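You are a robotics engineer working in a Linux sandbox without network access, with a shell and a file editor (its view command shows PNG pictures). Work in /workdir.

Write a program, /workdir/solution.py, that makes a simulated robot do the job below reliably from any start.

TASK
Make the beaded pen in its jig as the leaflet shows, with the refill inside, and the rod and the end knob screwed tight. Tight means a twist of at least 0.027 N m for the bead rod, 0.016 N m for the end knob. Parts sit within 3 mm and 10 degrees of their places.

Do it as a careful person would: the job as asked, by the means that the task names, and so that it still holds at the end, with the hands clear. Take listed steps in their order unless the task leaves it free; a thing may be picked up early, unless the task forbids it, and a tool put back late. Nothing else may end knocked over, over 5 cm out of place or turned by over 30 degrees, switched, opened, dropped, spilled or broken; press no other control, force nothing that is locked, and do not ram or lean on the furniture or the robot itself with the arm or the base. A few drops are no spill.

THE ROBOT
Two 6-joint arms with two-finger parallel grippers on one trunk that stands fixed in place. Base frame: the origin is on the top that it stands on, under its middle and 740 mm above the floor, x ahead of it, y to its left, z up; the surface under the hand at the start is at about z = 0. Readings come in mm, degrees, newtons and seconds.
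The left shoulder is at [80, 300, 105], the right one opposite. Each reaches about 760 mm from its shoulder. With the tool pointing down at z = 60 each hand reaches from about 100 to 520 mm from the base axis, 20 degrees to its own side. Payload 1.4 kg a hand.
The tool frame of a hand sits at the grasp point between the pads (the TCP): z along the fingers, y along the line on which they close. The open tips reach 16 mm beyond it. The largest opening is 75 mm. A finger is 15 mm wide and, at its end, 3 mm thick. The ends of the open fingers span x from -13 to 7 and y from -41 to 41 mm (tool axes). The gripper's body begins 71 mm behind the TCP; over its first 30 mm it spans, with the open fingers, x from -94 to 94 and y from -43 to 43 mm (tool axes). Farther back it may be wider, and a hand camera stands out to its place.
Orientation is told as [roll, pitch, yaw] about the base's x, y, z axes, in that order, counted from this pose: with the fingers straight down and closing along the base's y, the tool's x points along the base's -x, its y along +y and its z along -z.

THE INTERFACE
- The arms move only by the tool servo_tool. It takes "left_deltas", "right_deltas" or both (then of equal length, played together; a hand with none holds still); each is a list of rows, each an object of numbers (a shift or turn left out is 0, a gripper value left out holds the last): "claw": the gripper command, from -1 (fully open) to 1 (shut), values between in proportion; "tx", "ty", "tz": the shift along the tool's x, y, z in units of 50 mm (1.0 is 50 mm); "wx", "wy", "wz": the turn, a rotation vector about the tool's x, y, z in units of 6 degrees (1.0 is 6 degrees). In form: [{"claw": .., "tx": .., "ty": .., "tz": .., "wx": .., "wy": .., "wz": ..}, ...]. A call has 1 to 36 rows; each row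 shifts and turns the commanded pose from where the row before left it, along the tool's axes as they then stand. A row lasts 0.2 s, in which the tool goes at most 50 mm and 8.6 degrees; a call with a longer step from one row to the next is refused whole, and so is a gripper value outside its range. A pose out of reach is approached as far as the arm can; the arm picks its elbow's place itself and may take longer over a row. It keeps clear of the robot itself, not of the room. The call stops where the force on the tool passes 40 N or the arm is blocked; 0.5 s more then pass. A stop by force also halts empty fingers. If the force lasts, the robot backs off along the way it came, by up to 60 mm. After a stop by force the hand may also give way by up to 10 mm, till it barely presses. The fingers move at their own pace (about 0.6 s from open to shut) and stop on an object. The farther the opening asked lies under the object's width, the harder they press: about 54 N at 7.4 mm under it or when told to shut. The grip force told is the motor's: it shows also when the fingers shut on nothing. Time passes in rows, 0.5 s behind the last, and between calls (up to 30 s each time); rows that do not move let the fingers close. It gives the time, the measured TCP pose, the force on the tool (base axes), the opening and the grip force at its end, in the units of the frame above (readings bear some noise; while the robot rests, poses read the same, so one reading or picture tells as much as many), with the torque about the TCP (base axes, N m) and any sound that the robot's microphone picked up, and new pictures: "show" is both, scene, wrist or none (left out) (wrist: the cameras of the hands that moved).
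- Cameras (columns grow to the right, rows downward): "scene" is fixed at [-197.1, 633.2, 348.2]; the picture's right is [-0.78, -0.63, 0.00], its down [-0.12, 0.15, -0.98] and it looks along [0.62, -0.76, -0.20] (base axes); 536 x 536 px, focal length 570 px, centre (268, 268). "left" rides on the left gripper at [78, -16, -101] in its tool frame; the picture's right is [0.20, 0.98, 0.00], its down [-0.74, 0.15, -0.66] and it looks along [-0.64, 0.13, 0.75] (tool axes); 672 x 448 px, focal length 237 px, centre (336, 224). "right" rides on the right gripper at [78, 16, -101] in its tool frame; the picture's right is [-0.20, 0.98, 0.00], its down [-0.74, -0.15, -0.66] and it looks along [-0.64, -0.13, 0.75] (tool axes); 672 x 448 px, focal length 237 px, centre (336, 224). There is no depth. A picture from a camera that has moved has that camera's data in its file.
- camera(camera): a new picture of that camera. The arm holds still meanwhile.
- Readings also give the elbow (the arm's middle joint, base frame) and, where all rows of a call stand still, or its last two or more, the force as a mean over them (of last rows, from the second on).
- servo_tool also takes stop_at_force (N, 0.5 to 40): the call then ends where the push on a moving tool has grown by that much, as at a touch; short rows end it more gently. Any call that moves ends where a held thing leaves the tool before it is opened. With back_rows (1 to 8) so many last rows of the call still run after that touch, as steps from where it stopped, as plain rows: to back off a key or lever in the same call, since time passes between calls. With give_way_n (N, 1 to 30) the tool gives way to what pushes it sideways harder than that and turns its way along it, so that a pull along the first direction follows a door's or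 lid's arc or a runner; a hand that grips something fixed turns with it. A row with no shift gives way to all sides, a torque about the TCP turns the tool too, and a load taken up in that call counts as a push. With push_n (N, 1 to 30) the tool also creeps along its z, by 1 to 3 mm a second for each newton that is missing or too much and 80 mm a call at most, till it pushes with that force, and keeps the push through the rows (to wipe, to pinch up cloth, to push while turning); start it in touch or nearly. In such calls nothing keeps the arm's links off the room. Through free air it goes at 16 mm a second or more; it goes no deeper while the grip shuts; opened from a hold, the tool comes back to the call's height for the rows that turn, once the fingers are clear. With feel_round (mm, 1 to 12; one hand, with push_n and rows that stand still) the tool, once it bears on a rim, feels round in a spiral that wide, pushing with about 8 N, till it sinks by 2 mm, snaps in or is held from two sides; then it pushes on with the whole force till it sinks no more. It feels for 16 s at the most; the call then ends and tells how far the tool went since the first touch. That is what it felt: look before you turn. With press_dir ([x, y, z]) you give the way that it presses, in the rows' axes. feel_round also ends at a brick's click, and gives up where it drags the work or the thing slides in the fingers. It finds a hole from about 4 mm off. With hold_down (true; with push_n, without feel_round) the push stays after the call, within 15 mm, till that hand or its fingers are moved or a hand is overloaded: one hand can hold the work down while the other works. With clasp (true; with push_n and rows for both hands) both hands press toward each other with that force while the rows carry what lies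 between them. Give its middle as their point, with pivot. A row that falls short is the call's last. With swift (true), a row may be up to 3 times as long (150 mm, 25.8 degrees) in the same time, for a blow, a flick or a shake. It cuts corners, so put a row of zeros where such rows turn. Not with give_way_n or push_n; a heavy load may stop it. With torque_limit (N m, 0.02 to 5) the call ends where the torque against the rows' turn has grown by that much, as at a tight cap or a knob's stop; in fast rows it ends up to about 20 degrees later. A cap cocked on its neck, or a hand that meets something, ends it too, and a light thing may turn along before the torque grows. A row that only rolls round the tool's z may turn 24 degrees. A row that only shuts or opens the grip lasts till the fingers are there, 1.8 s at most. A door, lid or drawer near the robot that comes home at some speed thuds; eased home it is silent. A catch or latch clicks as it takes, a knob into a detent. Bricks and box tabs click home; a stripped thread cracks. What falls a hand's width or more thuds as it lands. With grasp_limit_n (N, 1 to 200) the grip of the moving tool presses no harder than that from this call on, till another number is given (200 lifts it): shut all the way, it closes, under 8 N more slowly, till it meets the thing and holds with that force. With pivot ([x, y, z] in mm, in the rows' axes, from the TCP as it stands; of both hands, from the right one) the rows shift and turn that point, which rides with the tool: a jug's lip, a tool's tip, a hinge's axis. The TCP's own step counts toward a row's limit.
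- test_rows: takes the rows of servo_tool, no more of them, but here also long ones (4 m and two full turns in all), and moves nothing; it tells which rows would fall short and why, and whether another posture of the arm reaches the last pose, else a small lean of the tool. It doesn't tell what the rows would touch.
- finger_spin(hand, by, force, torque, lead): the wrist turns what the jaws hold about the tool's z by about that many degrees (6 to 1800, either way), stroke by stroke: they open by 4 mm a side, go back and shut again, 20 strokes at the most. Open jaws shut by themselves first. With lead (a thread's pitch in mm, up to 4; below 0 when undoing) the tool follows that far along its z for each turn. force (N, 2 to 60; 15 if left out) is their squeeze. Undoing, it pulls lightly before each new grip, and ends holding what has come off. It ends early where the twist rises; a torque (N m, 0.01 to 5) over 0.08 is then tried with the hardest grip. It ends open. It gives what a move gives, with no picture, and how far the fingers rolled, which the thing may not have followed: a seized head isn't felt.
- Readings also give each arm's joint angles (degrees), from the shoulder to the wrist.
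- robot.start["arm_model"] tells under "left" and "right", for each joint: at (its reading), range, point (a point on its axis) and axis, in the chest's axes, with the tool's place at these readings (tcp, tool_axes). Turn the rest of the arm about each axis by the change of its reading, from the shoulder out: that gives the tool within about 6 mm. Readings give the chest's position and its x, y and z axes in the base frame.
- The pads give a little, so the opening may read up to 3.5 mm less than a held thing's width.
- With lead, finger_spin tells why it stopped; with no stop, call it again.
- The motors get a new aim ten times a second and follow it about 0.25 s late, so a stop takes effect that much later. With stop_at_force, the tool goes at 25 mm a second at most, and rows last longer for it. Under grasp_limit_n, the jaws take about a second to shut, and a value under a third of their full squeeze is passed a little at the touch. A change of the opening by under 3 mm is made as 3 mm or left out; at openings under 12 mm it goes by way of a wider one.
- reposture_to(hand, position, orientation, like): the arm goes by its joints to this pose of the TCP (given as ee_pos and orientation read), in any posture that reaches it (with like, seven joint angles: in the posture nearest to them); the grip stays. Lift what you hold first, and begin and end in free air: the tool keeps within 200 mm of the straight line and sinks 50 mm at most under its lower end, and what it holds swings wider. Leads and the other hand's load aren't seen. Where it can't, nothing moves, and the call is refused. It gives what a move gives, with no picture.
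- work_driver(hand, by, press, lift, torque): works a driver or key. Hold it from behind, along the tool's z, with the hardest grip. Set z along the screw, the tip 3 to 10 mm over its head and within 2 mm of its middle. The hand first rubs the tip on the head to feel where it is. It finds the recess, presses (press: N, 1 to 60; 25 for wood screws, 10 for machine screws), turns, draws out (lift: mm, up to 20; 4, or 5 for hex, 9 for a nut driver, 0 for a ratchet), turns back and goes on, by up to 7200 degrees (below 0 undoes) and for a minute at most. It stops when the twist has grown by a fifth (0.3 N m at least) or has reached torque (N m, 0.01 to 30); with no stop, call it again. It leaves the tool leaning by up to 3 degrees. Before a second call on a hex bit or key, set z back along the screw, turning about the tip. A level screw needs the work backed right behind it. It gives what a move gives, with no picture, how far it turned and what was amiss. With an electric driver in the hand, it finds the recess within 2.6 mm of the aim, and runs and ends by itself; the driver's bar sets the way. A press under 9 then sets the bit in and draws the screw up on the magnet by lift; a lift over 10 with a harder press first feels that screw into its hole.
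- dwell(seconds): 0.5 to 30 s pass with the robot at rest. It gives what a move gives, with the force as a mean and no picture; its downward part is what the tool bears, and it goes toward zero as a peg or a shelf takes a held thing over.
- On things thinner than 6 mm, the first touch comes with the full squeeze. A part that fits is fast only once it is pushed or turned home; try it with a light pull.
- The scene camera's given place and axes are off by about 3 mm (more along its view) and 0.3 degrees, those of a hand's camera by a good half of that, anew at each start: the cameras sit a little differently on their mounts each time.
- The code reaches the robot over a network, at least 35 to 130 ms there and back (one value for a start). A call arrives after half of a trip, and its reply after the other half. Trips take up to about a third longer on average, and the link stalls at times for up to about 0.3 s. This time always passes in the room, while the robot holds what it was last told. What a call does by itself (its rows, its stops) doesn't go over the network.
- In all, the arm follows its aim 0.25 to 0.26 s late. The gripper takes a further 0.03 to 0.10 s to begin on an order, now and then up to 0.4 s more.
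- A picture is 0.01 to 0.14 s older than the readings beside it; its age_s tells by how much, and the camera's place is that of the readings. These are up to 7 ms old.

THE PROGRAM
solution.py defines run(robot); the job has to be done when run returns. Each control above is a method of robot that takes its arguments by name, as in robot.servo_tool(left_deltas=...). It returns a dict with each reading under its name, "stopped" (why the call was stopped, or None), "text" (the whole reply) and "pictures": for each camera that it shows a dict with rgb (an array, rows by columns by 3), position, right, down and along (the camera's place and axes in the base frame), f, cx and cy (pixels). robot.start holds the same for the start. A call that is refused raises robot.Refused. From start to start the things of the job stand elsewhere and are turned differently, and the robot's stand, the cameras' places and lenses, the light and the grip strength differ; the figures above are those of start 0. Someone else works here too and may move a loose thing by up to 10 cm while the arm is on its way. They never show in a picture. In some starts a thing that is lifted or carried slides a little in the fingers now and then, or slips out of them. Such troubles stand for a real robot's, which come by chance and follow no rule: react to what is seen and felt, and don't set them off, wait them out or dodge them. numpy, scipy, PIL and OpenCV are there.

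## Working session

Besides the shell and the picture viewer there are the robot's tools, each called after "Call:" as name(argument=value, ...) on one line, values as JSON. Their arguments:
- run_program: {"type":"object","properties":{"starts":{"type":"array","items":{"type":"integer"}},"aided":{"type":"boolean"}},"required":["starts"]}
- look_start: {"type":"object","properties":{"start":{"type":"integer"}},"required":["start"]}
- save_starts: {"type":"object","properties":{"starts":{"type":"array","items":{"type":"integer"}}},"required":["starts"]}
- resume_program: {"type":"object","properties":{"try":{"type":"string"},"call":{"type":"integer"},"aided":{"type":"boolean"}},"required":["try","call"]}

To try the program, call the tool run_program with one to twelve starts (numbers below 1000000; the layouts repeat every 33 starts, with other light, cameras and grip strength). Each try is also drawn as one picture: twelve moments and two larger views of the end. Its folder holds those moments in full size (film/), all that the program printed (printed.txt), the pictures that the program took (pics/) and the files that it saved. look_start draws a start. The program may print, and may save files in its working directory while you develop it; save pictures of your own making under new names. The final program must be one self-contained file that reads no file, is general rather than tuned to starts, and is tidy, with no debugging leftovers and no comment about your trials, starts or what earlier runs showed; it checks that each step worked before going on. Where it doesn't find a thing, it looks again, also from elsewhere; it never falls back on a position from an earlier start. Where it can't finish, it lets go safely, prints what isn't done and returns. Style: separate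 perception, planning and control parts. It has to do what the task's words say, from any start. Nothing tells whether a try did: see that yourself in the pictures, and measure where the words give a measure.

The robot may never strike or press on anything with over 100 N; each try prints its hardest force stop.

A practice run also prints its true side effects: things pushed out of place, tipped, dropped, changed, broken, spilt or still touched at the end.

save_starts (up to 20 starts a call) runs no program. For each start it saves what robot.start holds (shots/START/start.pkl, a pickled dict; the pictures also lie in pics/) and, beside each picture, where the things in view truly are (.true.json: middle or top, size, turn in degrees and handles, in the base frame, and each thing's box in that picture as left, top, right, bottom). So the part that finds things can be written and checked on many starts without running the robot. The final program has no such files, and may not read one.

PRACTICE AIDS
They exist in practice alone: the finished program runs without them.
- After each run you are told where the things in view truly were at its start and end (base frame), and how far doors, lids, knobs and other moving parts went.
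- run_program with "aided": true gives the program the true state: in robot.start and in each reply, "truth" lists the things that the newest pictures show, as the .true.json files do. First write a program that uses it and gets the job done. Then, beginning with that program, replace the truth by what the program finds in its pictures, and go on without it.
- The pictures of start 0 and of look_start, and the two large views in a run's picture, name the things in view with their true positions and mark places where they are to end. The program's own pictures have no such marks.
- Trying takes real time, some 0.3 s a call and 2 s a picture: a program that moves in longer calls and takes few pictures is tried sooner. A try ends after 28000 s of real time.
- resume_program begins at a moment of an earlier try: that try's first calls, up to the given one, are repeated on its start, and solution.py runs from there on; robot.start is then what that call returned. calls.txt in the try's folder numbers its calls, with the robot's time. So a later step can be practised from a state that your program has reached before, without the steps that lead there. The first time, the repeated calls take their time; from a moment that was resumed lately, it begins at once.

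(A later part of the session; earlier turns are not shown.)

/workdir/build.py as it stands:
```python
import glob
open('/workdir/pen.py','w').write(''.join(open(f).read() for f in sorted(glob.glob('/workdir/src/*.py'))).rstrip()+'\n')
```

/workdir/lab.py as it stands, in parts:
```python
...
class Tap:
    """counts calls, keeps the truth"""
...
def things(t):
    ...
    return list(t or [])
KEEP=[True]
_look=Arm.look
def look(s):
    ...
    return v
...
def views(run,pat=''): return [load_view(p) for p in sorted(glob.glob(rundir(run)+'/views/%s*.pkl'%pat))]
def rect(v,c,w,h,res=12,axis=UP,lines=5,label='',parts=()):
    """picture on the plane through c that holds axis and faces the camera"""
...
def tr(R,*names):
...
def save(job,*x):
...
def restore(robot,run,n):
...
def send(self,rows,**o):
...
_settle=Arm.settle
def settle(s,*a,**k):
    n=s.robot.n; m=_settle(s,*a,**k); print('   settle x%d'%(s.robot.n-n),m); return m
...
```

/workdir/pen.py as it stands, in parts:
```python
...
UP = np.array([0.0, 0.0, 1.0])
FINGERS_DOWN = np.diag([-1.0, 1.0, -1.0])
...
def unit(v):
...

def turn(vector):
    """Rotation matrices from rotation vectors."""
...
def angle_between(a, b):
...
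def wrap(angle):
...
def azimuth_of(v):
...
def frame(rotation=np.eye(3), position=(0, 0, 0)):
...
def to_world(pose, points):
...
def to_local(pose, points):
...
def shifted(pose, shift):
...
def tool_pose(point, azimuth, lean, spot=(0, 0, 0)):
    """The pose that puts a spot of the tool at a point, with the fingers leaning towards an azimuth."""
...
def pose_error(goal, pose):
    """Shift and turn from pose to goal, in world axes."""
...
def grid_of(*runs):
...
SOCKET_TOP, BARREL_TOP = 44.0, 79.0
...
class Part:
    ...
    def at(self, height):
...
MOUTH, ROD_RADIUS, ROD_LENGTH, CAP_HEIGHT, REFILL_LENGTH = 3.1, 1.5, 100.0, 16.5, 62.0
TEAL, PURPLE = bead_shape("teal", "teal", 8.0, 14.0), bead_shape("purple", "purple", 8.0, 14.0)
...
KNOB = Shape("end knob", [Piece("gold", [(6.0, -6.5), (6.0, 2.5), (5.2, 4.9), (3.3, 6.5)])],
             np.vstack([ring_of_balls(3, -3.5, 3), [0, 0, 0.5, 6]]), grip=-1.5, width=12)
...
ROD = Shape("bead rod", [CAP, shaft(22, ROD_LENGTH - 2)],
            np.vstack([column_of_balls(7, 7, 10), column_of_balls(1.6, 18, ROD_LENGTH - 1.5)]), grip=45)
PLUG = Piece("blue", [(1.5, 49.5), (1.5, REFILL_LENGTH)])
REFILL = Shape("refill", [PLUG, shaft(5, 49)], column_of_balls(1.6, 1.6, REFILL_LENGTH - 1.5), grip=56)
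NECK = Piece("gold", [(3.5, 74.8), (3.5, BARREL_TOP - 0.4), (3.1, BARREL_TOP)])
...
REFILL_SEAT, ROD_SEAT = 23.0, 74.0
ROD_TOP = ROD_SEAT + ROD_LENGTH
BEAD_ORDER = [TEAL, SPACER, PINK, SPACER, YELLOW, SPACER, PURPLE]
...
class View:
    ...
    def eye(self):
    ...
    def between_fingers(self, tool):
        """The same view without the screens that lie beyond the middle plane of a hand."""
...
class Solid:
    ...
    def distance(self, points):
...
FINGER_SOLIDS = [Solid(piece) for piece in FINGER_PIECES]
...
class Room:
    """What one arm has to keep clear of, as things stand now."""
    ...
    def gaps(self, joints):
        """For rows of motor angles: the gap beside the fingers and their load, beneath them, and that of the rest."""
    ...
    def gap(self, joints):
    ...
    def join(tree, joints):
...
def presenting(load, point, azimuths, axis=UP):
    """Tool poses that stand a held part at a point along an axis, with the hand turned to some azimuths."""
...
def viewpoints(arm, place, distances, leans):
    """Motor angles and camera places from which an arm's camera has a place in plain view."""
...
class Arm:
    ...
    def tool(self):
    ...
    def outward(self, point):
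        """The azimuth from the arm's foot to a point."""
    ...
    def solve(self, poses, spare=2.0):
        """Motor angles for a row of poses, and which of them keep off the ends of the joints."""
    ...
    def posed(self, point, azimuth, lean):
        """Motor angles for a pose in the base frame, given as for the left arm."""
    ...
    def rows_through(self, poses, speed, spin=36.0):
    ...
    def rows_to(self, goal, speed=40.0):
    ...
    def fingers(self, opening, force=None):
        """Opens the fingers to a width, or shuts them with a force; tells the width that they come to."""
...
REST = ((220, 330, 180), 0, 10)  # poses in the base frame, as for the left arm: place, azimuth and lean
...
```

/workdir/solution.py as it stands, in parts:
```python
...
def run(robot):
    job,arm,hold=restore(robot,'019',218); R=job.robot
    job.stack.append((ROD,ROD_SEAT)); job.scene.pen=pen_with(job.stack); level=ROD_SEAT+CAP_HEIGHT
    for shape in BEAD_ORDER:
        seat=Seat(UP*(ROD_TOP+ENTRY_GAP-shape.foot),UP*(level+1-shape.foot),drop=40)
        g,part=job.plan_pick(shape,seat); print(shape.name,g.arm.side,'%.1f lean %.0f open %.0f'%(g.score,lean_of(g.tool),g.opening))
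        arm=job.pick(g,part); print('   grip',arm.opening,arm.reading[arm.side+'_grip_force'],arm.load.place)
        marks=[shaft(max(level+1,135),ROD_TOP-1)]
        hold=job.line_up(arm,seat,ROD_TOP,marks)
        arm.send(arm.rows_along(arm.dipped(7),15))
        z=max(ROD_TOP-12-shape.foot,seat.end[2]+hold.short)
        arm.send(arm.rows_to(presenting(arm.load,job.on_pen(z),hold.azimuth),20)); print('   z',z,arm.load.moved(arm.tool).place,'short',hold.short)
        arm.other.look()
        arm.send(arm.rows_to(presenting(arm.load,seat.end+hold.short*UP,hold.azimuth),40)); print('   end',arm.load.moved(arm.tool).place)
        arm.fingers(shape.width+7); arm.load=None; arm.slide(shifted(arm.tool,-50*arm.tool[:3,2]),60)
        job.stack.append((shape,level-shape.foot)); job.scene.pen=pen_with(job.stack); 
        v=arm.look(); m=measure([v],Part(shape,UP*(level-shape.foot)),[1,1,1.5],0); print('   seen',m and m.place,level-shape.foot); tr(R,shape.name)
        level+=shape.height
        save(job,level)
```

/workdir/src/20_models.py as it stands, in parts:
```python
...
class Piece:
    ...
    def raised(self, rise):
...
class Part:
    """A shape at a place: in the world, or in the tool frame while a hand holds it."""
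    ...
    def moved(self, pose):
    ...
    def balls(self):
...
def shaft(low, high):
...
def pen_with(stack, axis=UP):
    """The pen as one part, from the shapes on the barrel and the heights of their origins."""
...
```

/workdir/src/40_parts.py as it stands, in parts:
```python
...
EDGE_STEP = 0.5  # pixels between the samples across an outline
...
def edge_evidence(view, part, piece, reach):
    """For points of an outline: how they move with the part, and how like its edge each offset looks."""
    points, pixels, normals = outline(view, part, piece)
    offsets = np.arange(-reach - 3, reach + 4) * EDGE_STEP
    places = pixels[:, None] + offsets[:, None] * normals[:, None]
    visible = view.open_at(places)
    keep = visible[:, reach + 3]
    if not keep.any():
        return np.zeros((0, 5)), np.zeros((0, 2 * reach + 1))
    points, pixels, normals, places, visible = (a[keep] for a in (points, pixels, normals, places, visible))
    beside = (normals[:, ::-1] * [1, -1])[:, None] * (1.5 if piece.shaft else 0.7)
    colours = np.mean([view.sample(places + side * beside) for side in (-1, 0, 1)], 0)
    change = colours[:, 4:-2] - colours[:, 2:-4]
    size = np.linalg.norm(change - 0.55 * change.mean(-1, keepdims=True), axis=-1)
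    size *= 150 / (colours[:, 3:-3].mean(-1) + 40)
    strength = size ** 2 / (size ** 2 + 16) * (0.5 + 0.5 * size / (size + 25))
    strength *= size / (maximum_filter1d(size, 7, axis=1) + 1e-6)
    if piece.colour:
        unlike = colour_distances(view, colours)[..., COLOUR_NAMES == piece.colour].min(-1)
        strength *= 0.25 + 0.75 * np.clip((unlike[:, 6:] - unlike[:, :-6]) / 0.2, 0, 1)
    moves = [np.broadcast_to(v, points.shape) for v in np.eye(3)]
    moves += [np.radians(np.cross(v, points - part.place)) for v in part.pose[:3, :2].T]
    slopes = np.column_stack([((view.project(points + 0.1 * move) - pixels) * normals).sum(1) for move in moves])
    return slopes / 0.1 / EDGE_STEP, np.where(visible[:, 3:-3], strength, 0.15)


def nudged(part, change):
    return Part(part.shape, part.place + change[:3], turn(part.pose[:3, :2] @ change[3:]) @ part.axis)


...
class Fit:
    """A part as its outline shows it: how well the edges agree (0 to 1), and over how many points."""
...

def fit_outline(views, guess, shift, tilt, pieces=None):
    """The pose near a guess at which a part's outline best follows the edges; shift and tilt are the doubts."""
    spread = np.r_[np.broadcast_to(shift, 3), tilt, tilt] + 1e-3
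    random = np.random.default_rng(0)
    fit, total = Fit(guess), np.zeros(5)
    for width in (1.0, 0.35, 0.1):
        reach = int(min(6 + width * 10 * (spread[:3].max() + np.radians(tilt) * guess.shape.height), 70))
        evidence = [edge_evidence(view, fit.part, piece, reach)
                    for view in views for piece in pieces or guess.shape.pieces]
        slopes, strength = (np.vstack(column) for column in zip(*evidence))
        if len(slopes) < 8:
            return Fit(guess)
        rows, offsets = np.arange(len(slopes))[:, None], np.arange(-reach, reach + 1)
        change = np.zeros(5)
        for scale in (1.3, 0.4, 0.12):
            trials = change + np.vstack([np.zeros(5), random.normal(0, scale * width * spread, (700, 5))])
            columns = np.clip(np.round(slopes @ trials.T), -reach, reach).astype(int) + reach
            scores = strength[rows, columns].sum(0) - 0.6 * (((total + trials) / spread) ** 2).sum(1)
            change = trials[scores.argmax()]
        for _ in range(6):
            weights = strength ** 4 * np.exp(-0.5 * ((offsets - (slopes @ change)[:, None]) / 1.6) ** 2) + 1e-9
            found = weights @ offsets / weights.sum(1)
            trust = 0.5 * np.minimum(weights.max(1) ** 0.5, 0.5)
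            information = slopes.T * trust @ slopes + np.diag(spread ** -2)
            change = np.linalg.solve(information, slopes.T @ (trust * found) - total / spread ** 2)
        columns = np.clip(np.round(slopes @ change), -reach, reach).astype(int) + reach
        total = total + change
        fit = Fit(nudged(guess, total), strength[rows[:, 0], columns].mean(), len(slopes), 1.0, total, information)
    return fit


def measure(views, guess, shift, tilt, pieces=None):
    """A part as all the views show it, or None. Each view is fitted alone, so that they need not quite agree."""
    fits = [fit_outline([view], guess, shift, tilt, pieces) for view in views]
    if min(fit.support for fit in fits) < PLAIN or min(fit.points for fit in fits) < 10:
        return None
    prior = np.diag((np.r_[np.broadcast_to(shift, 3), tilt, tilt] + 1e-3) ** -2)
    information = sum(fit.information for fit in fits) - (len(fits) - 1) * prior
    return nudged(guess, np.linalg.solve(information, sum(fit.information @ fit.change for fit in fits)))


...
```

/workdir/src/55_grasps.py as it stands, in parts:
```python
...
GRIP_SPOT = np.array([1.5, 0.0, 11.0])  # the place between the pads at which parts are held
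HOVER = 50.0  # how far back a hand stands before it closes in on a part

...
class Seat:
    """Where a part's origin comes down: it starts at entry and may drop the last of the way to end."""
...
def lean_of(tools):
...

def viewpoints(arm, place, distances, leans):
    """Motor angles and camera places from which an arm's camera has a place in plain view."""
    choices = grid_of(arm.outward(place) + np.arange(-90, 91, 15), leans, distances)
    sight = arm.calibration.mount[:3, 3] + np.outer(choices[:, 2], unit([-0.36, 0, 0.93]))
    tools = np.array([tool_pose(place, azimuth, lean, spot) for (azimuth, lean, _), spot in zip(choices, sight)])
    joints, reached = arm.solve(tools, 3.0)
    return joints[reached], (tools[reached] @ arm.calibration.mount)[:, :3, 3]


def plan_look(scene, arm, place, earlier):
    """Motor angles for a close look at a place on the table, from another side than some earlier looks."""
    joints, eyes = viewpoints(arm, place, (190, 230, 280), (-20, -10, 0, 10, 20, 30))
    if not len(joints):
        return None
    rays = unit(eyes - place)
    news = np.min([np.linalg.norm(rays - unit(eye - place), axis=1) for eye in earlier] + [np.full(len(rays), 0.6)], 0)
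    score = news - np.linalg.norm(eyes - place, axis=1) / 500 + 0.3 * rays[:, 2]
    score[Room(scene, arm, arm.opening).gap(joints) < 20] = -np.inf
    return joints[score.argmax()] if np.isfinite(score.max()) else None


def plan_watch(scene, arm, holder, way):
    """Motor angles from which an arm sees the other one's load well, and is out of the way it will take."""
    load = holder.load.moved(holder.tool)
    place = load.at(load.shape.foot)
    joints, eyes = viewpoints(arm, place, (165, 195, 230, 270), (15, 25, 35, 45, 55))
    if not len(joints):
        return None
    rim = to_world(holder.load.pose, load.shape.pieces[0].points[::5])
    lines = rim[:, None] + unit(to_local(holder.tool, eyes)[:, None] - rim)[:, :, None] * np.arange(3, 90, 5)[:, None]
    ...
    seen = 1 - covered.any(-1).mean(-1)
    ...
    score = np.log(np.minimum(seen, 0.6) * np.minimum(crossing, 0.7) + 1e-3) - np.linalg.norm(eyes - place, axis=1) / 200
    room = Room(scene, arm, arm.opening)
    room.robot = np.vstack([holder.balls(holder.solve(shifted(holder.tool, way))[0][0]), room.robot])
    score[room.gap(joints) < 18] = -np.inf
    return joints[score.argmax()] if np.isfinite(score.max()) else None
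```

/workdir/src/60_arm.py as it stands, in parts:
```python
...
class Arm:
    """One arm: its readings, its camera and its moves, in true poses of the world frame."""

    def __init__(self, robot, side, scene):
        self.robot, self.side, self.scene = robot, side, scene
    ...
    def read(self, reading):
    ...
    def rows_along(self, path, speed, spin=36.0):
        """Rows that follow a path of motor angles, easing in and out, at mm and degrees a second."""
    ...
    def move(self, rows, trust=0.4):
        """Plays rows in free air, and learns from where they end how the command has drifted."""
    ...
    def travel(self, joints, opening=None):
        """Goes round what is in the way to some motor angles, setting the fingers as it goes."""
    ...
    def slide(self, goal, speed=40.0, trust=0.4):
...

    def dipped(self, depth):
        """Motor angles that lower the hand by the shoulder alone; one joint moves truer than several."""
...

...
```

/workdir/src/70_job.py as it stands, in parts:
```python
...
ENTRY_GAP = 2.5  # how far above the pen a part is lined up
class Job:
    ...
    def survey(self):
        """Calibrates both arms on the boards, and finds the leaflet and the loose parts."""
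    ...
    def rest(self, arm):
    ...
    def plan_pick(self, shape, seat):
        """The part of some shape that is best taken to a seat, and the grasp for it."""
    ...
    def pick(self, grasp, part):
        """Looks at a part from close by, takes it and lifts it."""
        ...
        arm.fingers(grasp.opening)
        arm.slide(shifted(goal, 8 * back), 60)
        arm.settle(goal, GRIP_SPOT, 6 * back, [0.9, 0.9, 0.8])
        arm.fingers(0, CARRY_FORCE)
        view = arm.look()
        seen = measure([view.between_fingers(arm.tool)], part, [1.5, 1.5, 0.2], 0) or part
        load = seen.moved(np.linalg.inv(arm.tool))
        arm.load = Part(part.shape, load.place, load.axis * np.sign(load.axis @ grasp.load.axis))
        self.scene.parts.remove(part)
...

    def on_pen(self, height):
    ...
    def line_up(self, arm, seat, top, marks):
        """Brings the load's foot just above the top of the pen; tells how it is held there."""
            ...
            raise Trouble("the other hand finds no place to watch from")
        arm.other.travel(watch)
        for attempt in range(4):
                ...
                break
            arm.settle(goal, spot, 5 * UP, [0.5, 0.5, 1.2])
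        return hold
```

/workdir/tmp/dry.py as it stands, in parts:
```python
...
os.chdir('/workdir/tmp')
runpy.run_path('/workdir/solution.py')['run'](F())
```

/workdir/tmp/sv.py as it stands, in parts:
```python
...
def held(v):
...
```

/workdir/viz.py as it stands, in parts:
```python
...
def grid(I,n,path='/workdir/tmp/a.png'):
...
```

```bash
cd /workdir && python3 tmp/sv.py 020 231 232 238 239 245 246 267 268
```

```text
231 right screws 4 jump [-0.31  0.74  0.85] sup 0.77 pts 55 [ 2.11  2.19 -1.74 -0.    0.  ] dist 134
232 left screws 2 jump [ 0.18 -0.66  0.66] sup 0.76 pts 15 [ 1.19  0.38 -0.59 -0.   -0.  ] dist 269
238 right screws 4 jump [ 0.46 -0.31 -0.01] sup 0.77 pts 54 [ 1.63  1.53 -1.33 -0.    0.  ] dist 136
239 left screws 2 jump [0.04 0.05 0.  ] sup 0.76 pts 13 [-0.01 -0.06  0.2   0.   -0.  ] dist 274
245 right screws 4 jump [-0.72  0.69 -0.03] sup 0.77 pts 54 [ 1.52  1.41 -1.25 -0.    0.  ] dist 136
246 left screws 2 jump [ 0.04 -0.05 -0.15] sup 0.77 pts 15 [-0.14  0.01 -0.02 -0.   -0.  ] dist 273
267 right screws 4 jump [ 0.43 -0.01  0.2 ] sup 0.79 pts 35 [ 0.49  0.77 -0.33 -2.75  2.07] dist 138
268 left screws 2 jump [-0.04 -0.33  0.37] sup 0.00 pts 0 None dist 271
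```

View /workdir/tmp/a.png

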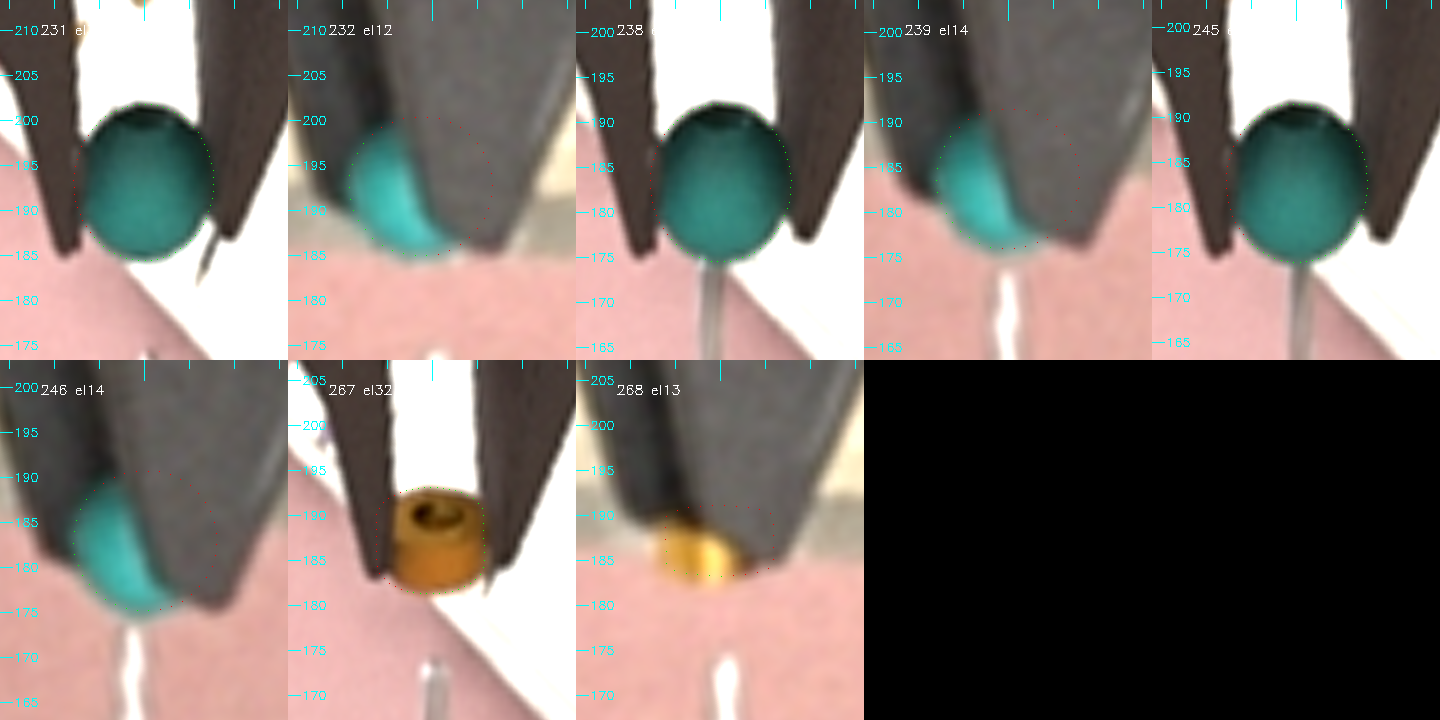

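```bash
cd /workdir && cat > tmp/w1.py <<'E'
import sys; sys.path.insert(0,'/workdir')
from lab import *
job,level=restore(None,'020',253)
L,Rt=job.arms; scene=job.scene
v=views('020','267')[0]
for holder,arm in((Rt,L),(L,Rt)):
  holder.load=v.load; holder.opening=10.6; arm.load=None
  for op in (0,):
   arm.opening=op
   for off in(-45,-30,-15,0,15,30,45):
    T=presenting(holder.load,UP*189,holder.outward([0,0,0])+off); q,ok=holder.solve(T)
    if not ok[0]: print(off,'no'); continue
    holder.joints=q[0]
    load = holder.load.moved(holder.tool); place = load.at(load.shape.foot)
    joints, eyes = viewpoints(arm, place, (150,165, 195, 230, 270), (5,15, 25, 35, 45, 55,65))
    rim = to_world(holder.load.pose, load.shape.pieces[0].points[::5])
    lines = rim[:, None] + unit(to_local(holder.tool, eyes)[:, None] - rim)[:, :, None] * np.arange(3, 90, 5)[:, None]
    beside = np.abs(lines) * [0, 1, 0] + lines * [1, 0, 1] - [0, holder.opening / 2, 0]
    covered = np.min([solid.distance(beside) for solid in FINGER_SOLIDS], 0) < 1
    seen = 1 - covered.any(-1).mean(-1)
    rays = unit(eyes - place); d=np.linalg.norm(eyes-place,axis=1)
    rel=wrap(azimuth_of(rays)-azimuth_of(holder.tool[:3,0]))
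    g=Room(scene, arm, arm.opening).gap(joints)
    ok=g>15; sc=np.log(np.minimum(seen,.6)*np.minimum(np.abs(np.sin(np.radians(rel))),.7)+1e-3)-d/200; sc[~ok]=-99
    print(holder.side,off,'n',len(joints),ok.sum(),'rel range',rel[ok].min().round(),rel[ok].max().round(),'dmin',d[ok].min().round(),' | '.join('rel%.0f el%.0f d%.0f seen%.2f'%(rel[i],90-angle_between(rays[i],UP),d[i],seen[i]) for i in np.argsort(-sc)[:3]))
  holder.joints=holder.posed(*REST)
E
python3 tmp/w1.py
```

```text
right -45 n 139 15 rel range -104.0 -29.0 dmin 230.0 rel-59 el4 d230 seen0.62 | rel-44 el4 d230 seen0.62 | rel-59 el4 d270 seen0.62
right -30 n 139 16 rel range -119.0 -44.0 dmin 230.0 rel-44 el4 d230 seen0.62 | rel-59 el4 d230 seen0.62 | rel-44 el4 d270 seen0.62
right -15 n 139 22 rel range -134.0 -44.0 dmin 230.0 rel-59 el4 d230 seen0.62 | rel-44 el4 d230 seen0.62 | rel-134 el4 d230 seen0.54
right 0 n 139 23 rel range -149.0 -59.0 dmin 230.0 rel-59 el4 d230 seen0.62 | rel-134 el4 d230 seen0.54 | rel-74 el4 d230 seen0.46
right 15 n 139 23 rel range -164.0 -74.0 dmin 230.0 rel-134 el4 d230 seen0.54 | rel-119 el4 d230 seen0.46 | rel-74 el4 d230 seen0.46
right 30 n 139 23 rel range -179.0 -89.0 dmin 230.0 rel-134 el4 d230 seen0.54 | rel-119 el4 d230 seen0.46 | rel-134 el4 d270 seen0.54
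right 45 n 139 22 rel range -179.0 166.0 dmin 230.0 rel-134 el4 d230 seen0.54 | rel-119 el4 d230 seen0.46 | rel-134 el4 d270 seen0.54
left -45 n 149 22 rel range -166.0 179.0 dmin 230.0 rel134 el4 d230 seen0.54 | rel119 el4 d230 seen0.46 | rel134 el4 d270 seen0.54
left -30 n 149 23 rel range 89.0 179.0 dmin 230.0 rel134 el4 d230 seen0.54 | rel119 el4 d230 seen0.46 | rel134 el4 d270 seen0.54
left -15 n 149 23 rel range 74.0 164.0 dmin 230.0 rel74 el4 d230 seen0.62 | rel134 el4 d230 seen0.54 | rel119 el4 d230 seen0.46
left 0 n 149 23 rel range 59.0 149.0 dmin 230.0 rel59 el4 d230 seen0.62 | rel74 el4 d230 seen0.62 | rel134 el4 d230 seen0.54
left 15 n 149 22 rel range 44.0 134.0 dmin 230.0 rel59 el4 d230 seen0.62 | rel74 el4 d230 seen0.62 | rel134 el4 d230 seen0.54
left 30 n 149 16 rel range 44.0 119.0 dmin 230.0 rel59 el4 d230 seen0.62 | rel74 el4 d230 seen0.62 | rel59 el4 d270 seen0.62
left 45 n 149 15 rel range 29.0 104.0 dmin 230.0 rel74 el4 d230 seen0.62 | rel59 el4 d230 seen0.62 | rel59 el4 d270 seen0.62
```

```bash
cd /workdir && python3 - <<'E'
def sub(path, old, new, count=1):
    s=open(path).read(); assert s.count(old)>=1,(path,old); open(path,'w').write(s.replace(old,new,count))
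p='src/40_parts.py'
sub(p,'return np.zeros((0, 5)), np','return np.zeros((0, 6)), np')
sub(p,'''    return slopes / 0.1 / EDGE_STEP, np''','''    return np.column_stack([slopes / 0.1, np.ones(len(slopes))]) / EDGE_STEP, np''')
sub(p,'''"""For points of an outline: how they move with the part, and how like its edge each offset looks."""''','''"""For points of an outline: how they move with the part and with blur, and how like its edge each offset looks."""''')
sub(p,'change[3:]) @ part.axis','change[3:5]) @ part.axis')
sub(p,'''    spread = np.r_[np.broadcast_to(shift, 3), tilt, tilt] + 1e-3
    random = np.random.default_rng(0)
    fit, total = Fit(guess), np.zeros(5)''','''    spread = np.r_[np.broadcast_to(shift, 3), tilt, tilt, blur] + 1e-3
    random = np.random.default_rng(0)
    fit, total = Fit(guess), np.zeros(6)''')
sub(p,'def fit_outline(views, guess, shift, tilt, pieces=None):','def fit_outline(views, guess, shift, tilt, pieces=None, blur=0.0):')
sub(p,'''        change = np.zeros(5)
''','''        change = np.zeros(6)
''')
sub(p,'np.vstack([np.zeros(5), random.normal(0, scale * width * spread, (700, 5))])','np.vstack([np.zeros(6), random.normal(0, scale * width * spread, (700, 6))])')
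sub(p,'''len(slopes), 1.0, total, information)
''','''len(slopes))
        fit.change, fit.information = total[:5], np.linalg.inv(np.linalg.inv(information)[:5, :5])
''')
sub(p,'fits = [fit_outline([view], guess, shift, tilt, pieces) for view in views]','fits = [fit_outline([view], guess, shift, tilt, pieces, blur=0.25) for view in views]')
sub(p,'min(fit.points for fit in fits) < 10','min(fit.points for fit in fits) < 8')
p='src/55_grasps.py'
sub(p,'''def viewpoints(arm, place, distances, leans):
    """Motor angles and camera places from which an arm's camera has a place in plain view."""
    choices = grid_of(arm.outward(place) + np.arange(-90, 91, 15), leans, distances)
    sight = arm.calibration.mount[:3, 3] + np.outer(choices[:, 2], unit([-0.36, 0, 0.93]))
    tools = np.array([tool_pose(place, azimuth, lean, spot) for (azimuth, lean, _), spot in zip(choices, sight)])
    joints, reached = arm.solve(tools, 3.0)
''','''def viewpoints(arm, place, distances, leans, slants):
    """Motor angles and camera places from which a place is in view, at some slants from the fingers' direction."""
    azimuth, lean, distance, slant = grid_of(arm.outward(place) + np.arange(-75, 76, 15), leans, distances, slants).T
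    sight = np.column_stack([-np.sin(np.radians(slant)), 0 * slant, np.cos(np.radians(slant))]) * distance[:, None]
    rotations = turn(np.outer(azimuth, UP)) @ turn(np.outer(lean, [0, -1, 0])) @ FINGERS_DOWN
    tools = frame(rotations, place - np.einsum("nab,nb->na", rotations, arm.calibration.mount[:3, 3] + sight))
    joints, reached = arm.solve(tools, 3.0)
''')
sub(p,'(190, 230, 280), (-20, -10, 0, 10, 20, 30))','(170, 210, 260), (-20, -10, 0, 10, 20), (10, 25))')
sub(p,'(165, 195, 230, 270), (15, 25, 35, 45, 55))','(175, 200, 230, 270), (15, 25, 35, 45), (35, 48))')
sub(p,'''    room = Room(scene, arm, arm.opening)
    room.robot''','''    room = Room(scene, arm, WIDE_OPEN)
    room.robot''')
sub(p,'score[Room(scene, arm, arm.opening).gap(joints) < 20]','score[Room(scene, arm, WIDE_OPEN).gap(joints) < 20]')
sub(p,'score[room.gap(joints) < 18]','score[room.gap(joints) < 12]')
sub(p,'''HOVER = 50.0''','''WIDE_OPEN = 75.0
HOVER = 50.0''')
p='src/60_arm.py'
s=open(p).read(); a=s.index('    def settle('); b=s.index('    def dipped(')
s=s[:a]+'''    def settle(self, point, spot, tolerance, tries=6):
        """Brings a spot of the tool the last few millimetres to a point; tells the miss that is left.

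        The joints stick and have play, so as few as will do are swung out a little and brought in anew.
        """
        for attempt in range(tries + 1):
            miss = point - to_world(self.tool, spot)
            if np.linalg.norm(miss / tolerance) < 1 + 0.1 * attempt or attempt == tries:
                return miss
            places = self.calibration.tools(self.joints + 0.01 * np.eye(6)) @ np.r_[spot, 1]
            effects = (places[:, :3] - to_world(self.tool, spot)).T / 0.01
            change = self.FINE_JOINTS * np.linalg.lstsq(effects * self.FINE_JOINTS, miss, rcond=None)[0]
            needed = np.linalg.norm(effects * change / np.reshape(tolerance, (-1, 1)), axis=0)
            used = needed >= min(0.6, needed.max())
            goal = self.aim + used * (change - 0.4 * np.clip(change, -0.35, 0.35))
            outswing = goal + used * np.where(np.abs(effects[2]) > 0.5, np.sign(effects[2]), -np.sign(change)) * 0.8
            self.move(self.rows_along(outswing, 100) + [{}] + self.rows_along(goal, 100), 0)

'''+s[b:]
s=s.replace('''in true poses of the world frame."""
''','''in true poses of the world frame."""
    FINE_JOINTS = np.array([0.02, 1, 0.05, 1, 0.1, 6])  # how readily each joint is used for small corrections
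''')
open(p,'w').write(s)
p='src/70_job.py'
sub(p,'''        arm.slide(shifted(goal, 8 * back), 60)
        arm.settle(goal, GRIP_SPOT, 6 * back, [0.9, 0.9, 0.8])
''','''        arm.slide(shifted(goal, 8 * back), 60)
        arm.slide(goal)
        seen = measure([arm.look().between_fingers(arm.tool)], part, [1.5, 1.5, 0.2], 0) or part
        point = to_world(goal, GRIP_SPOT) + (seen.place - part.place) * [1, 1, 0]
        part.place = seen.place
        arm.settle(point, GRIP_SPOT, [0.8, 0.8, 0.9])
''')
sub(p,'arm.other.travel(watch)','arm.other.travel(watch, WIDE_OPEN)')
sub(p,'''            arm.settle(goal, spot, 5 * UP, [0.5, 0.5, 1.2])
''','''            if (np.abs(pose_error(goal, arm.tool)) > [6, 6, 4, 5, 5, 8]).any():
                arm.slide(goal)
            arm.settle(to_world(goal, spot), spot, [0.5, 0.5, 1.2])
''')
E
python3 build.py && sed -i "s/KEEP=\[True\]/KEEP=[True]/" lab.py && python3 - <<'E'
import re
s=open('/workdir/solution.py').read()
s=s.replace("job,arm,hold=restore(robot,'019',218); R=job.robot\n    job.stack.append((ROD,ROD_SEAT)); job.scene.pen=pen_with(job.stack); level=ROD_SEAT+CAP_HEIGHT\n    for shape in BEAD_ORDER:","job,level=restore(robot,'020',253); R=job.robot\n    for shape in BEAD_ORDER[1:]:")
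open('/workdir/solution.py','w').write(s)
E
head -5 solution.py
```

```text
import sys; sys.path.insert(0,'/workdir')
from lab import *
def run(robot):
    job,level=restore(robot,'020',253); R=job.robot
    for shape in BEAD_ORDER[1:]:
```

Call:
resume_program(try="020_start3", call=253, aided=true)

```text
start 3: the program crashed; ended at 439 s after 14 calls; force stops 0; side effects: pen spacer is still touched; picture: runs/021_start3/film.png
truly, at the start (base frame, mm): ink refill middle [289.0, 155.0, 39.0], turned -90.0 degrees; teal bead middle [387.0, -246.0, 7.0], turned 90.0 degrees; pink bead middle [188.0, 22.0, 10.0], turned 12.0 degrees; yellow bead middle [375.0, -306.0, 7.0], turned -126.0 degrees; bead rod middle [290.0, 200.0, 58.0], turned -90.0 degrees; end knob middle [358.0, 138.0, 7.0], turned -141.0 degrees; white bead middle [335.0, -255.0, 24.0], turned -90.0 degrees; orange bead middle [290.0, -210.0, 24.0], turned -90.0 degrees; leaflet middle [551.0, 105.0, 133.0], turned -102.0 degrees; pen barrel middle [290.0, 0.0, 44.0], turned -90.0 degrees
truly, at the end (base frame, mm): teal bead middle [386.0, -246.0, 7.0], turned 77.0 degrees; spacer bead middle [261.0, -169.0, 11.0], turned -97.0 degrees; pink bead middle [188.0, 22.0, 10.0], turned 12.0 degrees; yellow bead middle [375.0, -306.0, 7.0], turned -126.0 degrees; spacer bead middle [291.0, 0.0, 190.0], turned -14.0 degrees; purple bead middle [176.0, -130.0, 7.0], turned 48.0 degrees; bead rod middle [287.0, -1.0, 124.0], turned -120.0 degrees; end knob middle [358.0, 138.0, 7.0], turned -141.0 degrees; pen barrel middle [290.0, 0.0, 44.0], turned -90.0 degrees; orange bead middle [290.0, -210.0, 24.0], turned -90.0 degrees; leaflet middle [551.0, 105.0, 133.0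], turned -102.0 degrees; white bead middle [335.0, -255.0, 24.0], turned -90.0 degrees
spacer bead right 8.2 lean 25 open 24
   settle x0 [ 0.66  0.15 -0.27]
   grip 10.3 23.4 [ 2.93  1.18 14.96]
Traceback (most recent call last):
  File "solution.py", line 10, in run
    hold=job.line_up(arm,seat,ROD_TOP,marks)
  File "/workdir/pen.py", line 1601, in line_up
    self.sight(arm, marks)
    ~~~~~~~~~~^^^^^^^^^^^^
  File "/workdir/lab.py", line 90, in sight
    l0=arm.load; _sight(s,arm,marks); l=arm.load.moved(arm.tool); f=l.at(l.shape.foot); p=s.on_pen(f[2])
                 ~~~~~~^^^^^^^^^^^^^
  File "/workdir/pen.py", line 1580, in sight
    raise Trouble("the %s does not show in the fingers" % shape.name)
pen.Trouble: the spacer bead does not show in the fingers
```

```bash
cd /workdir; ls runs/021_start3/views | tr '\n' ' '; python3 - <<'E'
import sys; sys.path.insert(0,'/workdir'); sys.path.insert(0,'/workdir/tmp')
from sv import *
V=views('021'); I=[]
for v in V[-2:]:
    part,tool=held(v); u=v.between_fingers(tool); f=fit_outline([u],part,2.0,3,blur=.25); print(v.side,v.screws,v.jump,f.support,f.points,f.change,np.linalg.norm(v.eye-part.place))
    I.append(rect(u,part.place,22,17,14,parts=[part]))
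im=V[-1].rgb.copy(); im[V[-1].hidden>0]*=[1,.6,.6]
I.append(cv2.resize(np.clip(im*1.2,0,255).astype(np.uint8)[::-1,::-1],(616,476)))
grid(I,3)
E
```

```text
256_r.pkl 260_r.pkl 262_r.pkl 266_r.pkl 267_l.pkl right 4 [ 0.06  0.2   0.36 -0.   -0.1   0.07] 0.7623006 33 [ 0.82  0.33 -0.37 -2.27  2.32] 138.0316411725017
left 4 [-0.13 -0.51 -0.26  0.02  0.04 -0.07] 0.0 0 None 270.3673733736163
```

View /workdir/tmp/a.png

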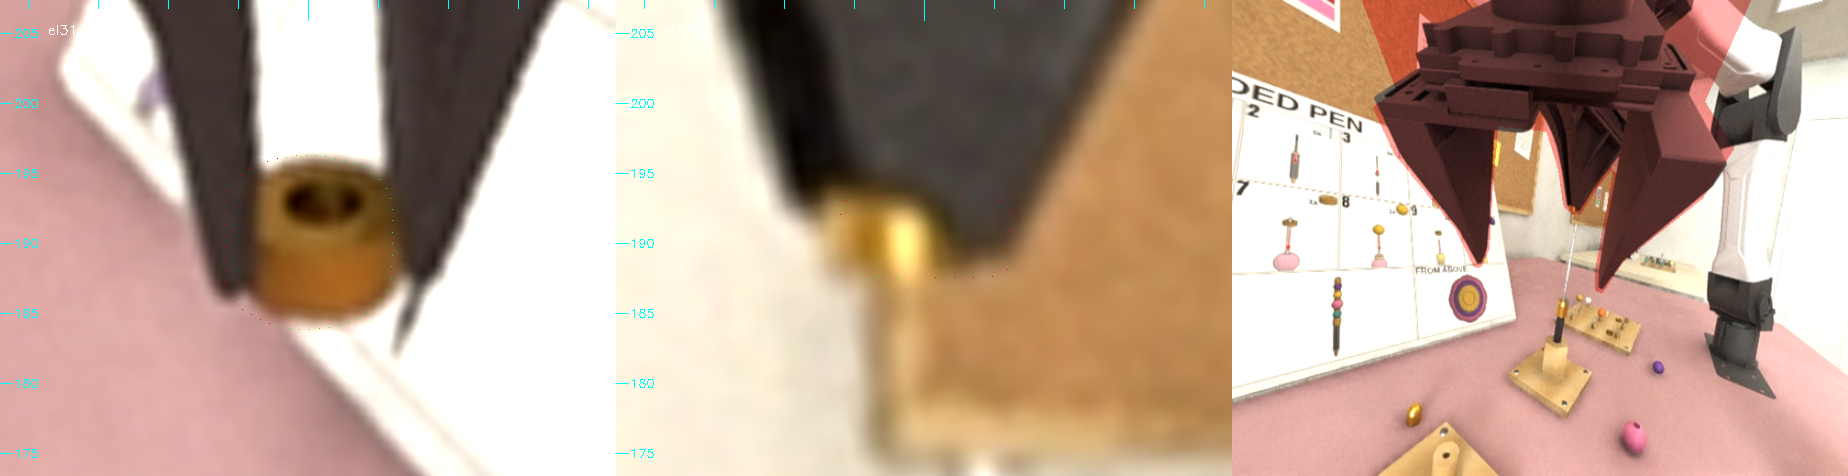

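```bash
cd /workdir && python3 - <<'E'
def sub(path, old, new, count=1):
    s=open(path).read(); assert s.count(old)>=1,(path,old); open(path,'w').write(s.replace(old,new,count))
p='src/55_grasps.py'
s=open(p).read(); a=s.index('def viewpoints('); 
s=s[:a]+'''def viewpoints(arm, place, distances, leans, pixels):
    """Motor angles from which a place shows at one of some spots of the picture, counted in focal lengths.

    Also tells the camera's places, and its distances from the place along its axis.
    """
    azimuth, lean, distance, index = grid_of(arm.outward(place) + np.arange(-75, 76, 15), leans, distances,
                                             range(len(pixels))).T
    sights = unit(np.pad(pixels, ((0, 0), (0, 1)), constant_values=1))[index.astype(int)] * distance[:, None]
    rotations = turn(np.outer(azimuth, UP)) @ turn(np.outer(lean, [0, -1, 0])) @ FINGERS_DOWN
    tools = frame(rotations, place - np.einsum("nab,nb->na", rotations, to_world(arm.calibration.mount, sights)))
    joints, reached = arm.solve(tools, 3.0)
    return joints[reached], (tools[reached] @ arm.calibration.mount)[:, :3, 3], sights[reached, 2]


def plan_look(scene, arm, place, earlier):
    """Motor angles for a close look at a place on the table, from another side than some earlier looks."""
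    joints, eyes, _ = viewpoints(arm, place, (170, 210, 260), (-20, -10, 0, 10, 20), [(0, -0.3), (0, -0.65)])
    if not len(joints):
        return None
    rays = unit(eyes - place)
    news = np.min([np.linalg.norm(rays - unit(eye - place), axis=1) for eye in earlier] + [np.full(len(rays), 0.6)], 0)
    score = news - np.linalg.norm(eyes - place, axis=1) / 500 + 0.3 * rays[:, 2]
    score[Room(scene, arm, WIDE_OPEN).gap(joints) < 20] = -np.inf
    return joints[score.argmax()] if np.isfinite(score.max()) else None


def plan_watch(scene, arm, holder, way):
    """Motor angles from which an arm sees the other one's load well, and is out of the way it will take.

    It looks past its shut fingers, with the side of the picture, which lets it stand close by.
    """
    load = holder.load.moved(holder.tool)
    place = load.at(load.shape.foot)
    joints, eyes, depths = viewpoints(arm, place, (170, 200, 230, 270), (15, 25, 35, 45),
                                      grid_of((-1.05, -0.7, 0.7, 1.05), (-0.3, 0.1)))
    if not len(joints):
        return None
    rim = to_world(holder.load.pose, load.shape.pieces[0].points[::5])
    lines = rim[:, None] + unit(to_local(holder.tool, eyes)[:, None] - rim)[:, :, None] * np.arange(3, 90, 6)[:, None]
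    beside = np.abs(lines) * [0, 1, 0] + lines * [1, 0, 1] - [0, holder.opening / 2, 0]
    seen = 1 - (np.min([solid.distance(beside) for solid in FINGER_SOLIDS], 0) < 1.5).any(-1).mean(-1)
    own = unit((to_world(holder.tool, holder.calibration.mount[:3, 3]) - place)[:2])
    rays = unit(eyes - place)
    crossing = np.abs(rays[:, 0] * own[1] - rays[:, 1] * own[0])
    score = np.minimum(seen, 0.6) * np.minimum(crossing, 0.85) / depths * (rays[:, 2] > 0.05)
    room = Room(scene, arm, NEARLY_SHUT)
    room.robot = np.vstack([holder.balls(holder.solve(shifted(holder.tool, way))[0][0]), room.robot])
    score[room.gap(joints) < 12] = 0
    return joints[score.argmax()] if score.max() > 0 else None


'''
s=s.replace("WIDE_OPEN = 75.0\n","WIDE_OPEN, NEARLY_SHUT = 75.0, 14.0\n")
open(p,'w').write(s)
sub('src/70_job.py','arm.other.travel(watch, WIDE_OPEN)','arm.other.fingers(NEARLY_SHUT)\n        arm.other.travel(watch)')
E
python3 build.py; cat > tmp/w1.py <<'E'
import sys; sys.path.insert(0,'/workdir')
from lab import *
job,level=restore(None,'020',253)
L,Rt=job.arms; scene=job.scene
v=views('020','267')[0]
for holder,arm in((Rt,L),(L,Rt)):
   holder.load=v.load; holder.opening=10.6; arm.load=None
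   for off in(-45,-30,-15,0,15,30,45):
    T=presenting(holder.load,UP*189,holder.outward([0,0,0])+off); q,ok=holder.solve(T)
    if not ok[0]: print(off,'no'); continue
    holder.joints=q[0]; t=time.time(); q=plan_watch(scene,arm,holder,-70*UP); t=time.time()-t
    C=arm.calibration.tools(q)[0]@arm.calibration.mount; r=C[:3,3]-UP*186.5; l=to_local(C,UP*186.5)
    print(holder.side,off,'rel %.0f el %.0f d %.0f depth %.0f'%(wrap(azimuth_of(r)-azimuth_of(holder.tool[:3,0])),90-angle_between(r,UP),np.linalg.norm(r),l[2]),l[:2]/l[2],'%.1fs'%t)
   holder.joints=holder.posed(*REST)
E
python3 tmp/w1.py
```

```text
right -45 rel -129 el 9 d 200 depth 135 [-1.05 -0.3 ] 0.4s
right -30 rel -129 el 9 d 200 depth 135 [-1.05 -0.3 ] 0.3s
right -15 rel -129 el 9 d 200 depth 135 [-1.05 -0.3 ] 0.3s
right 0 rel -129 el 9 d 200 depth 135 [-1.05 -0.3 ] 0.3s
right 15 rel -129 el 9 d 200 depth 135 [-1.05 -0.3 ] 0.3s
right 30 rel -129 el 9 d 200 depth 135 [-1.05 -0.3 ] 0.3s
right 45 rel -140 el 5 d 200 depth 138 [1.05 0.1 ] 0.3s
left -45 rel 140 el 5 d 200 depth 138 [-1.05  0.1 ] 0.4s
left -30 rel 130 el 9 d 200 depth 135 [ 1.05 -0.3 ] 0.3s
left -15 rel 130 el 9 d 200 depth 135 [ 1.05 -0.3 ] 0.3s
left 0 rel 130 el 9 d 200 depth 135 [ 1.05 -0.3 ] 0.3s
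left 15 rel 130 el 9 d 200 depth 135 [ 1.05 -0.3 ] 0.3s
left 30 rel 130 el 9 d 200 depth 135 [ 1.05 -0.3 ] 0.3s
left 45 rel 130 el 9 d 200 depth 135 [ 1.05 -0.3 ] 0.3s
```

```bash
cd /workdir && cat >> src/70_job.py <<'E'

    def lower(self, arm, hold, point, speed):
        arm.send(arm.rows_to(presenting(arm.load, point, hold.azimuth), speed))

    def enter(self, arm, hold, top, depth):
        """Lowers a part that is lined up till its foot is some way below the top of the pen."""
        arm.send(arm.rows_along(arm.dipped(ENTRY_GAP + 4), 15))
        self.lower(arm, hold, self.on_pen(top - depth - arm.load.shape.foot), 20)

    def let_go(self, arm):
        arm.fingers(arm.load.shape.width + 7)
        arm.load = None
        arm.slide(shifted(arm.tool, -HOVER * arm.tool[:3, 2]), 60)

    def mount(self, shape, height):
        self.stack.append((shape, height))
        self.scene.pen = pen_with(self.stack, self.scene.pen.axis)

    def stroke(self, arm, arc, height, force):
        """Opens, turns back to the start of an arc about the pen, grips and turns to its end."""
        arm.fingers(arm.load.shape.width + 9)
        arm.move(arm.rows_through(presenting(arm.load, (height + 0.5) * UP, arc[::-1]), 100), 0.2)
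        arm.fingers(0, force)
        arm.send(arm.rows_through(presenting(arm.load, (height - 0.5) * UP, arc), 100))
E
cat >> src/55_grasps.py <<'E'
def plan_arc(scene, arm, point, azimuth):
    """Azimuths, running clockwise through a given one, along which a hand can turn its load about the pen."""
    azimuths = azimuth + np.arange(90, -91, -3)
    joints, good = arm.solve(presenting(arm.load, point, azimuths), 3.0)
    good &= Room(scene, arm, arm.load.shape.width + 9, alone=True).gaps(joints)[2] > 8
    good &= np.abs(wrap(azimuths - arm.outward(point))) < 62 + abs(wrap(azimuth - arm.outward(point)))
    middle = len(azimuths) // 2
    return azimuths[middle - np.cumprod(good[middle - 1::-1]).sum():middle + 1 + np.cumprod(good[middle + 1:]).sum()]


E
python3 build.py; cat > solution.py <<'E'
import sys; sys.path.insert(0,'/workdir')
from lab import *
def run(robot):
    R=Tap(robot); job=Job(R); job.survey()
    def fetch(shape,seat):
        g,part=job.plan_pick(shape,seat); print(shape.name,g.arm.side,'%.1f lean %.0f open %.0f'%(g.score,lean_of(g.tool),g.opening))
        arm=job.pick(g,part); print('   grip',arm.opening,arm.reading[arm.side+'_grip_force'],arm.load.place); return arm
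    seat=Seat(np.array([0,0,82.]),np.array([0,0,REFILL_SEAT]),drop=20)
    arm=fetch(REFILL,seat); hold=job.line_up(arm,seat,BARREL_TOP,[NECK]); job.enter(arm,hold,BARREL_TOP,12)
    job.lower(arm,hold,seat.end+hold.short*UP,40); job.let_go(arm); job.mount(REFILL,REFILL_SEAT)
    seat=Seat(np.array([0,0,88.]),np.array([0,0,ROD_SEAT]),twist=30)
    arm=fetch(ROD,seat); hold=job.line_up(arm,seat,85,[NECK,PLUG.raised(REFILL_SEAT)]); job.enter(arm,hold,85,10.5); job.rest(arm.other)
    arc=plan_arc(job.scene,arm,75*UP,hold.azimuth); print('arc',arc[0]-arc[-1])
    arm.send(arm.rows_through(presenting(arm.load,74.5*UP,arc[arc<=hold.azimuth]),100))
    for k in range(11):
        job.stroke(arm,arc,75,10 if k<9 else 35)
        if k>6: arm.look(); tr(R,'rod','barrel')
    job.let_go(arm); job.mount(ROD,ROD_SEAT); level=ROD_SEAT+CAP_HEIGHT
    for shape in BEAD_ORDER:
        seat=Seat(UP*(ROD_TOP+ENTRY_GAP-shape.foot),UP*(level+1-shape.foot),drop=40)
        arm=fetch(shape,seat)
        hold=job.line_up(arm,seat,ROD_TOP,[shaft(max(level+1,140),ROD_TOP-1)])
        job.enter(arm,hold,ROD_TOP,min(12,ROD_TOP-level-1-hold.short)); arm.other.look()
        job.lower(arm,hold,seat.end+hold.short*UP,40); job.let_go(arm); job.mount(shape,level-shape.foot)
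        v=arm.look(); m=measure([v],Part(shape,UP*(level-shape.foot)),[1,1,1.5],0); print('   seen',m and m.place,level-shape.foot); tr(R,shape.name)
        level+=shape.height
    save(job,level)
    seat=Seat(UP*(ROD_TOP+ENTRY_GAP+6.5),UP*(level+6.5),twist=30); arm=fetch(KNOB,seat)
    hold=job.line_up(arm,seat,ROD_TOP,[shaft(level+1,ROD_TOP-1),PURPLE.pieces[0].raised(level-7)])
    job.enter(arm,hold,ROD_TOP,5); arm.look(); arm.other.look(); tr(R,'knob'); print(arm.load.moved(arm.tool).place); job.rest(arm.other)
    arc=plan_arc(job.scene,arm,176*UP,hold.azimuth); print('arc',arc[0]-arc[-1])
    z=arm.load.moved(arm.tool).place[2]
    arm.send(arm.rows_through(presenting(arm.load,(z-1)*UP,arc[arc<=hold.azimuth]),100))
    for f in [4]*22+[6,8,11,15,20,30,45]:
        job.stroke(arm,arc,z,f); v=arm.look(); t={t['name']:t for t in things(R.truth)}
        m=measure([v.between_fingers(arm.tool)],Part(KNOB,arm.load.moved(arm.tool).place*[1,1,0]+z*UP),[0.3,0.3,2],0)
        print(f,arm.reading[arm.side+'_grip_force'],[t.get(n,{}).get('yaw') for n in('end knob','bead rod','pen barrel')],t['end knob']['centre'][2],m and m.place[2].round(1),arm.reading[arm.side+'_wrist_torque'][2])
        z=min(z,t['end knob']['centre'][2])
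    job.let_go(arm)
E
```

```text
(no output)
```

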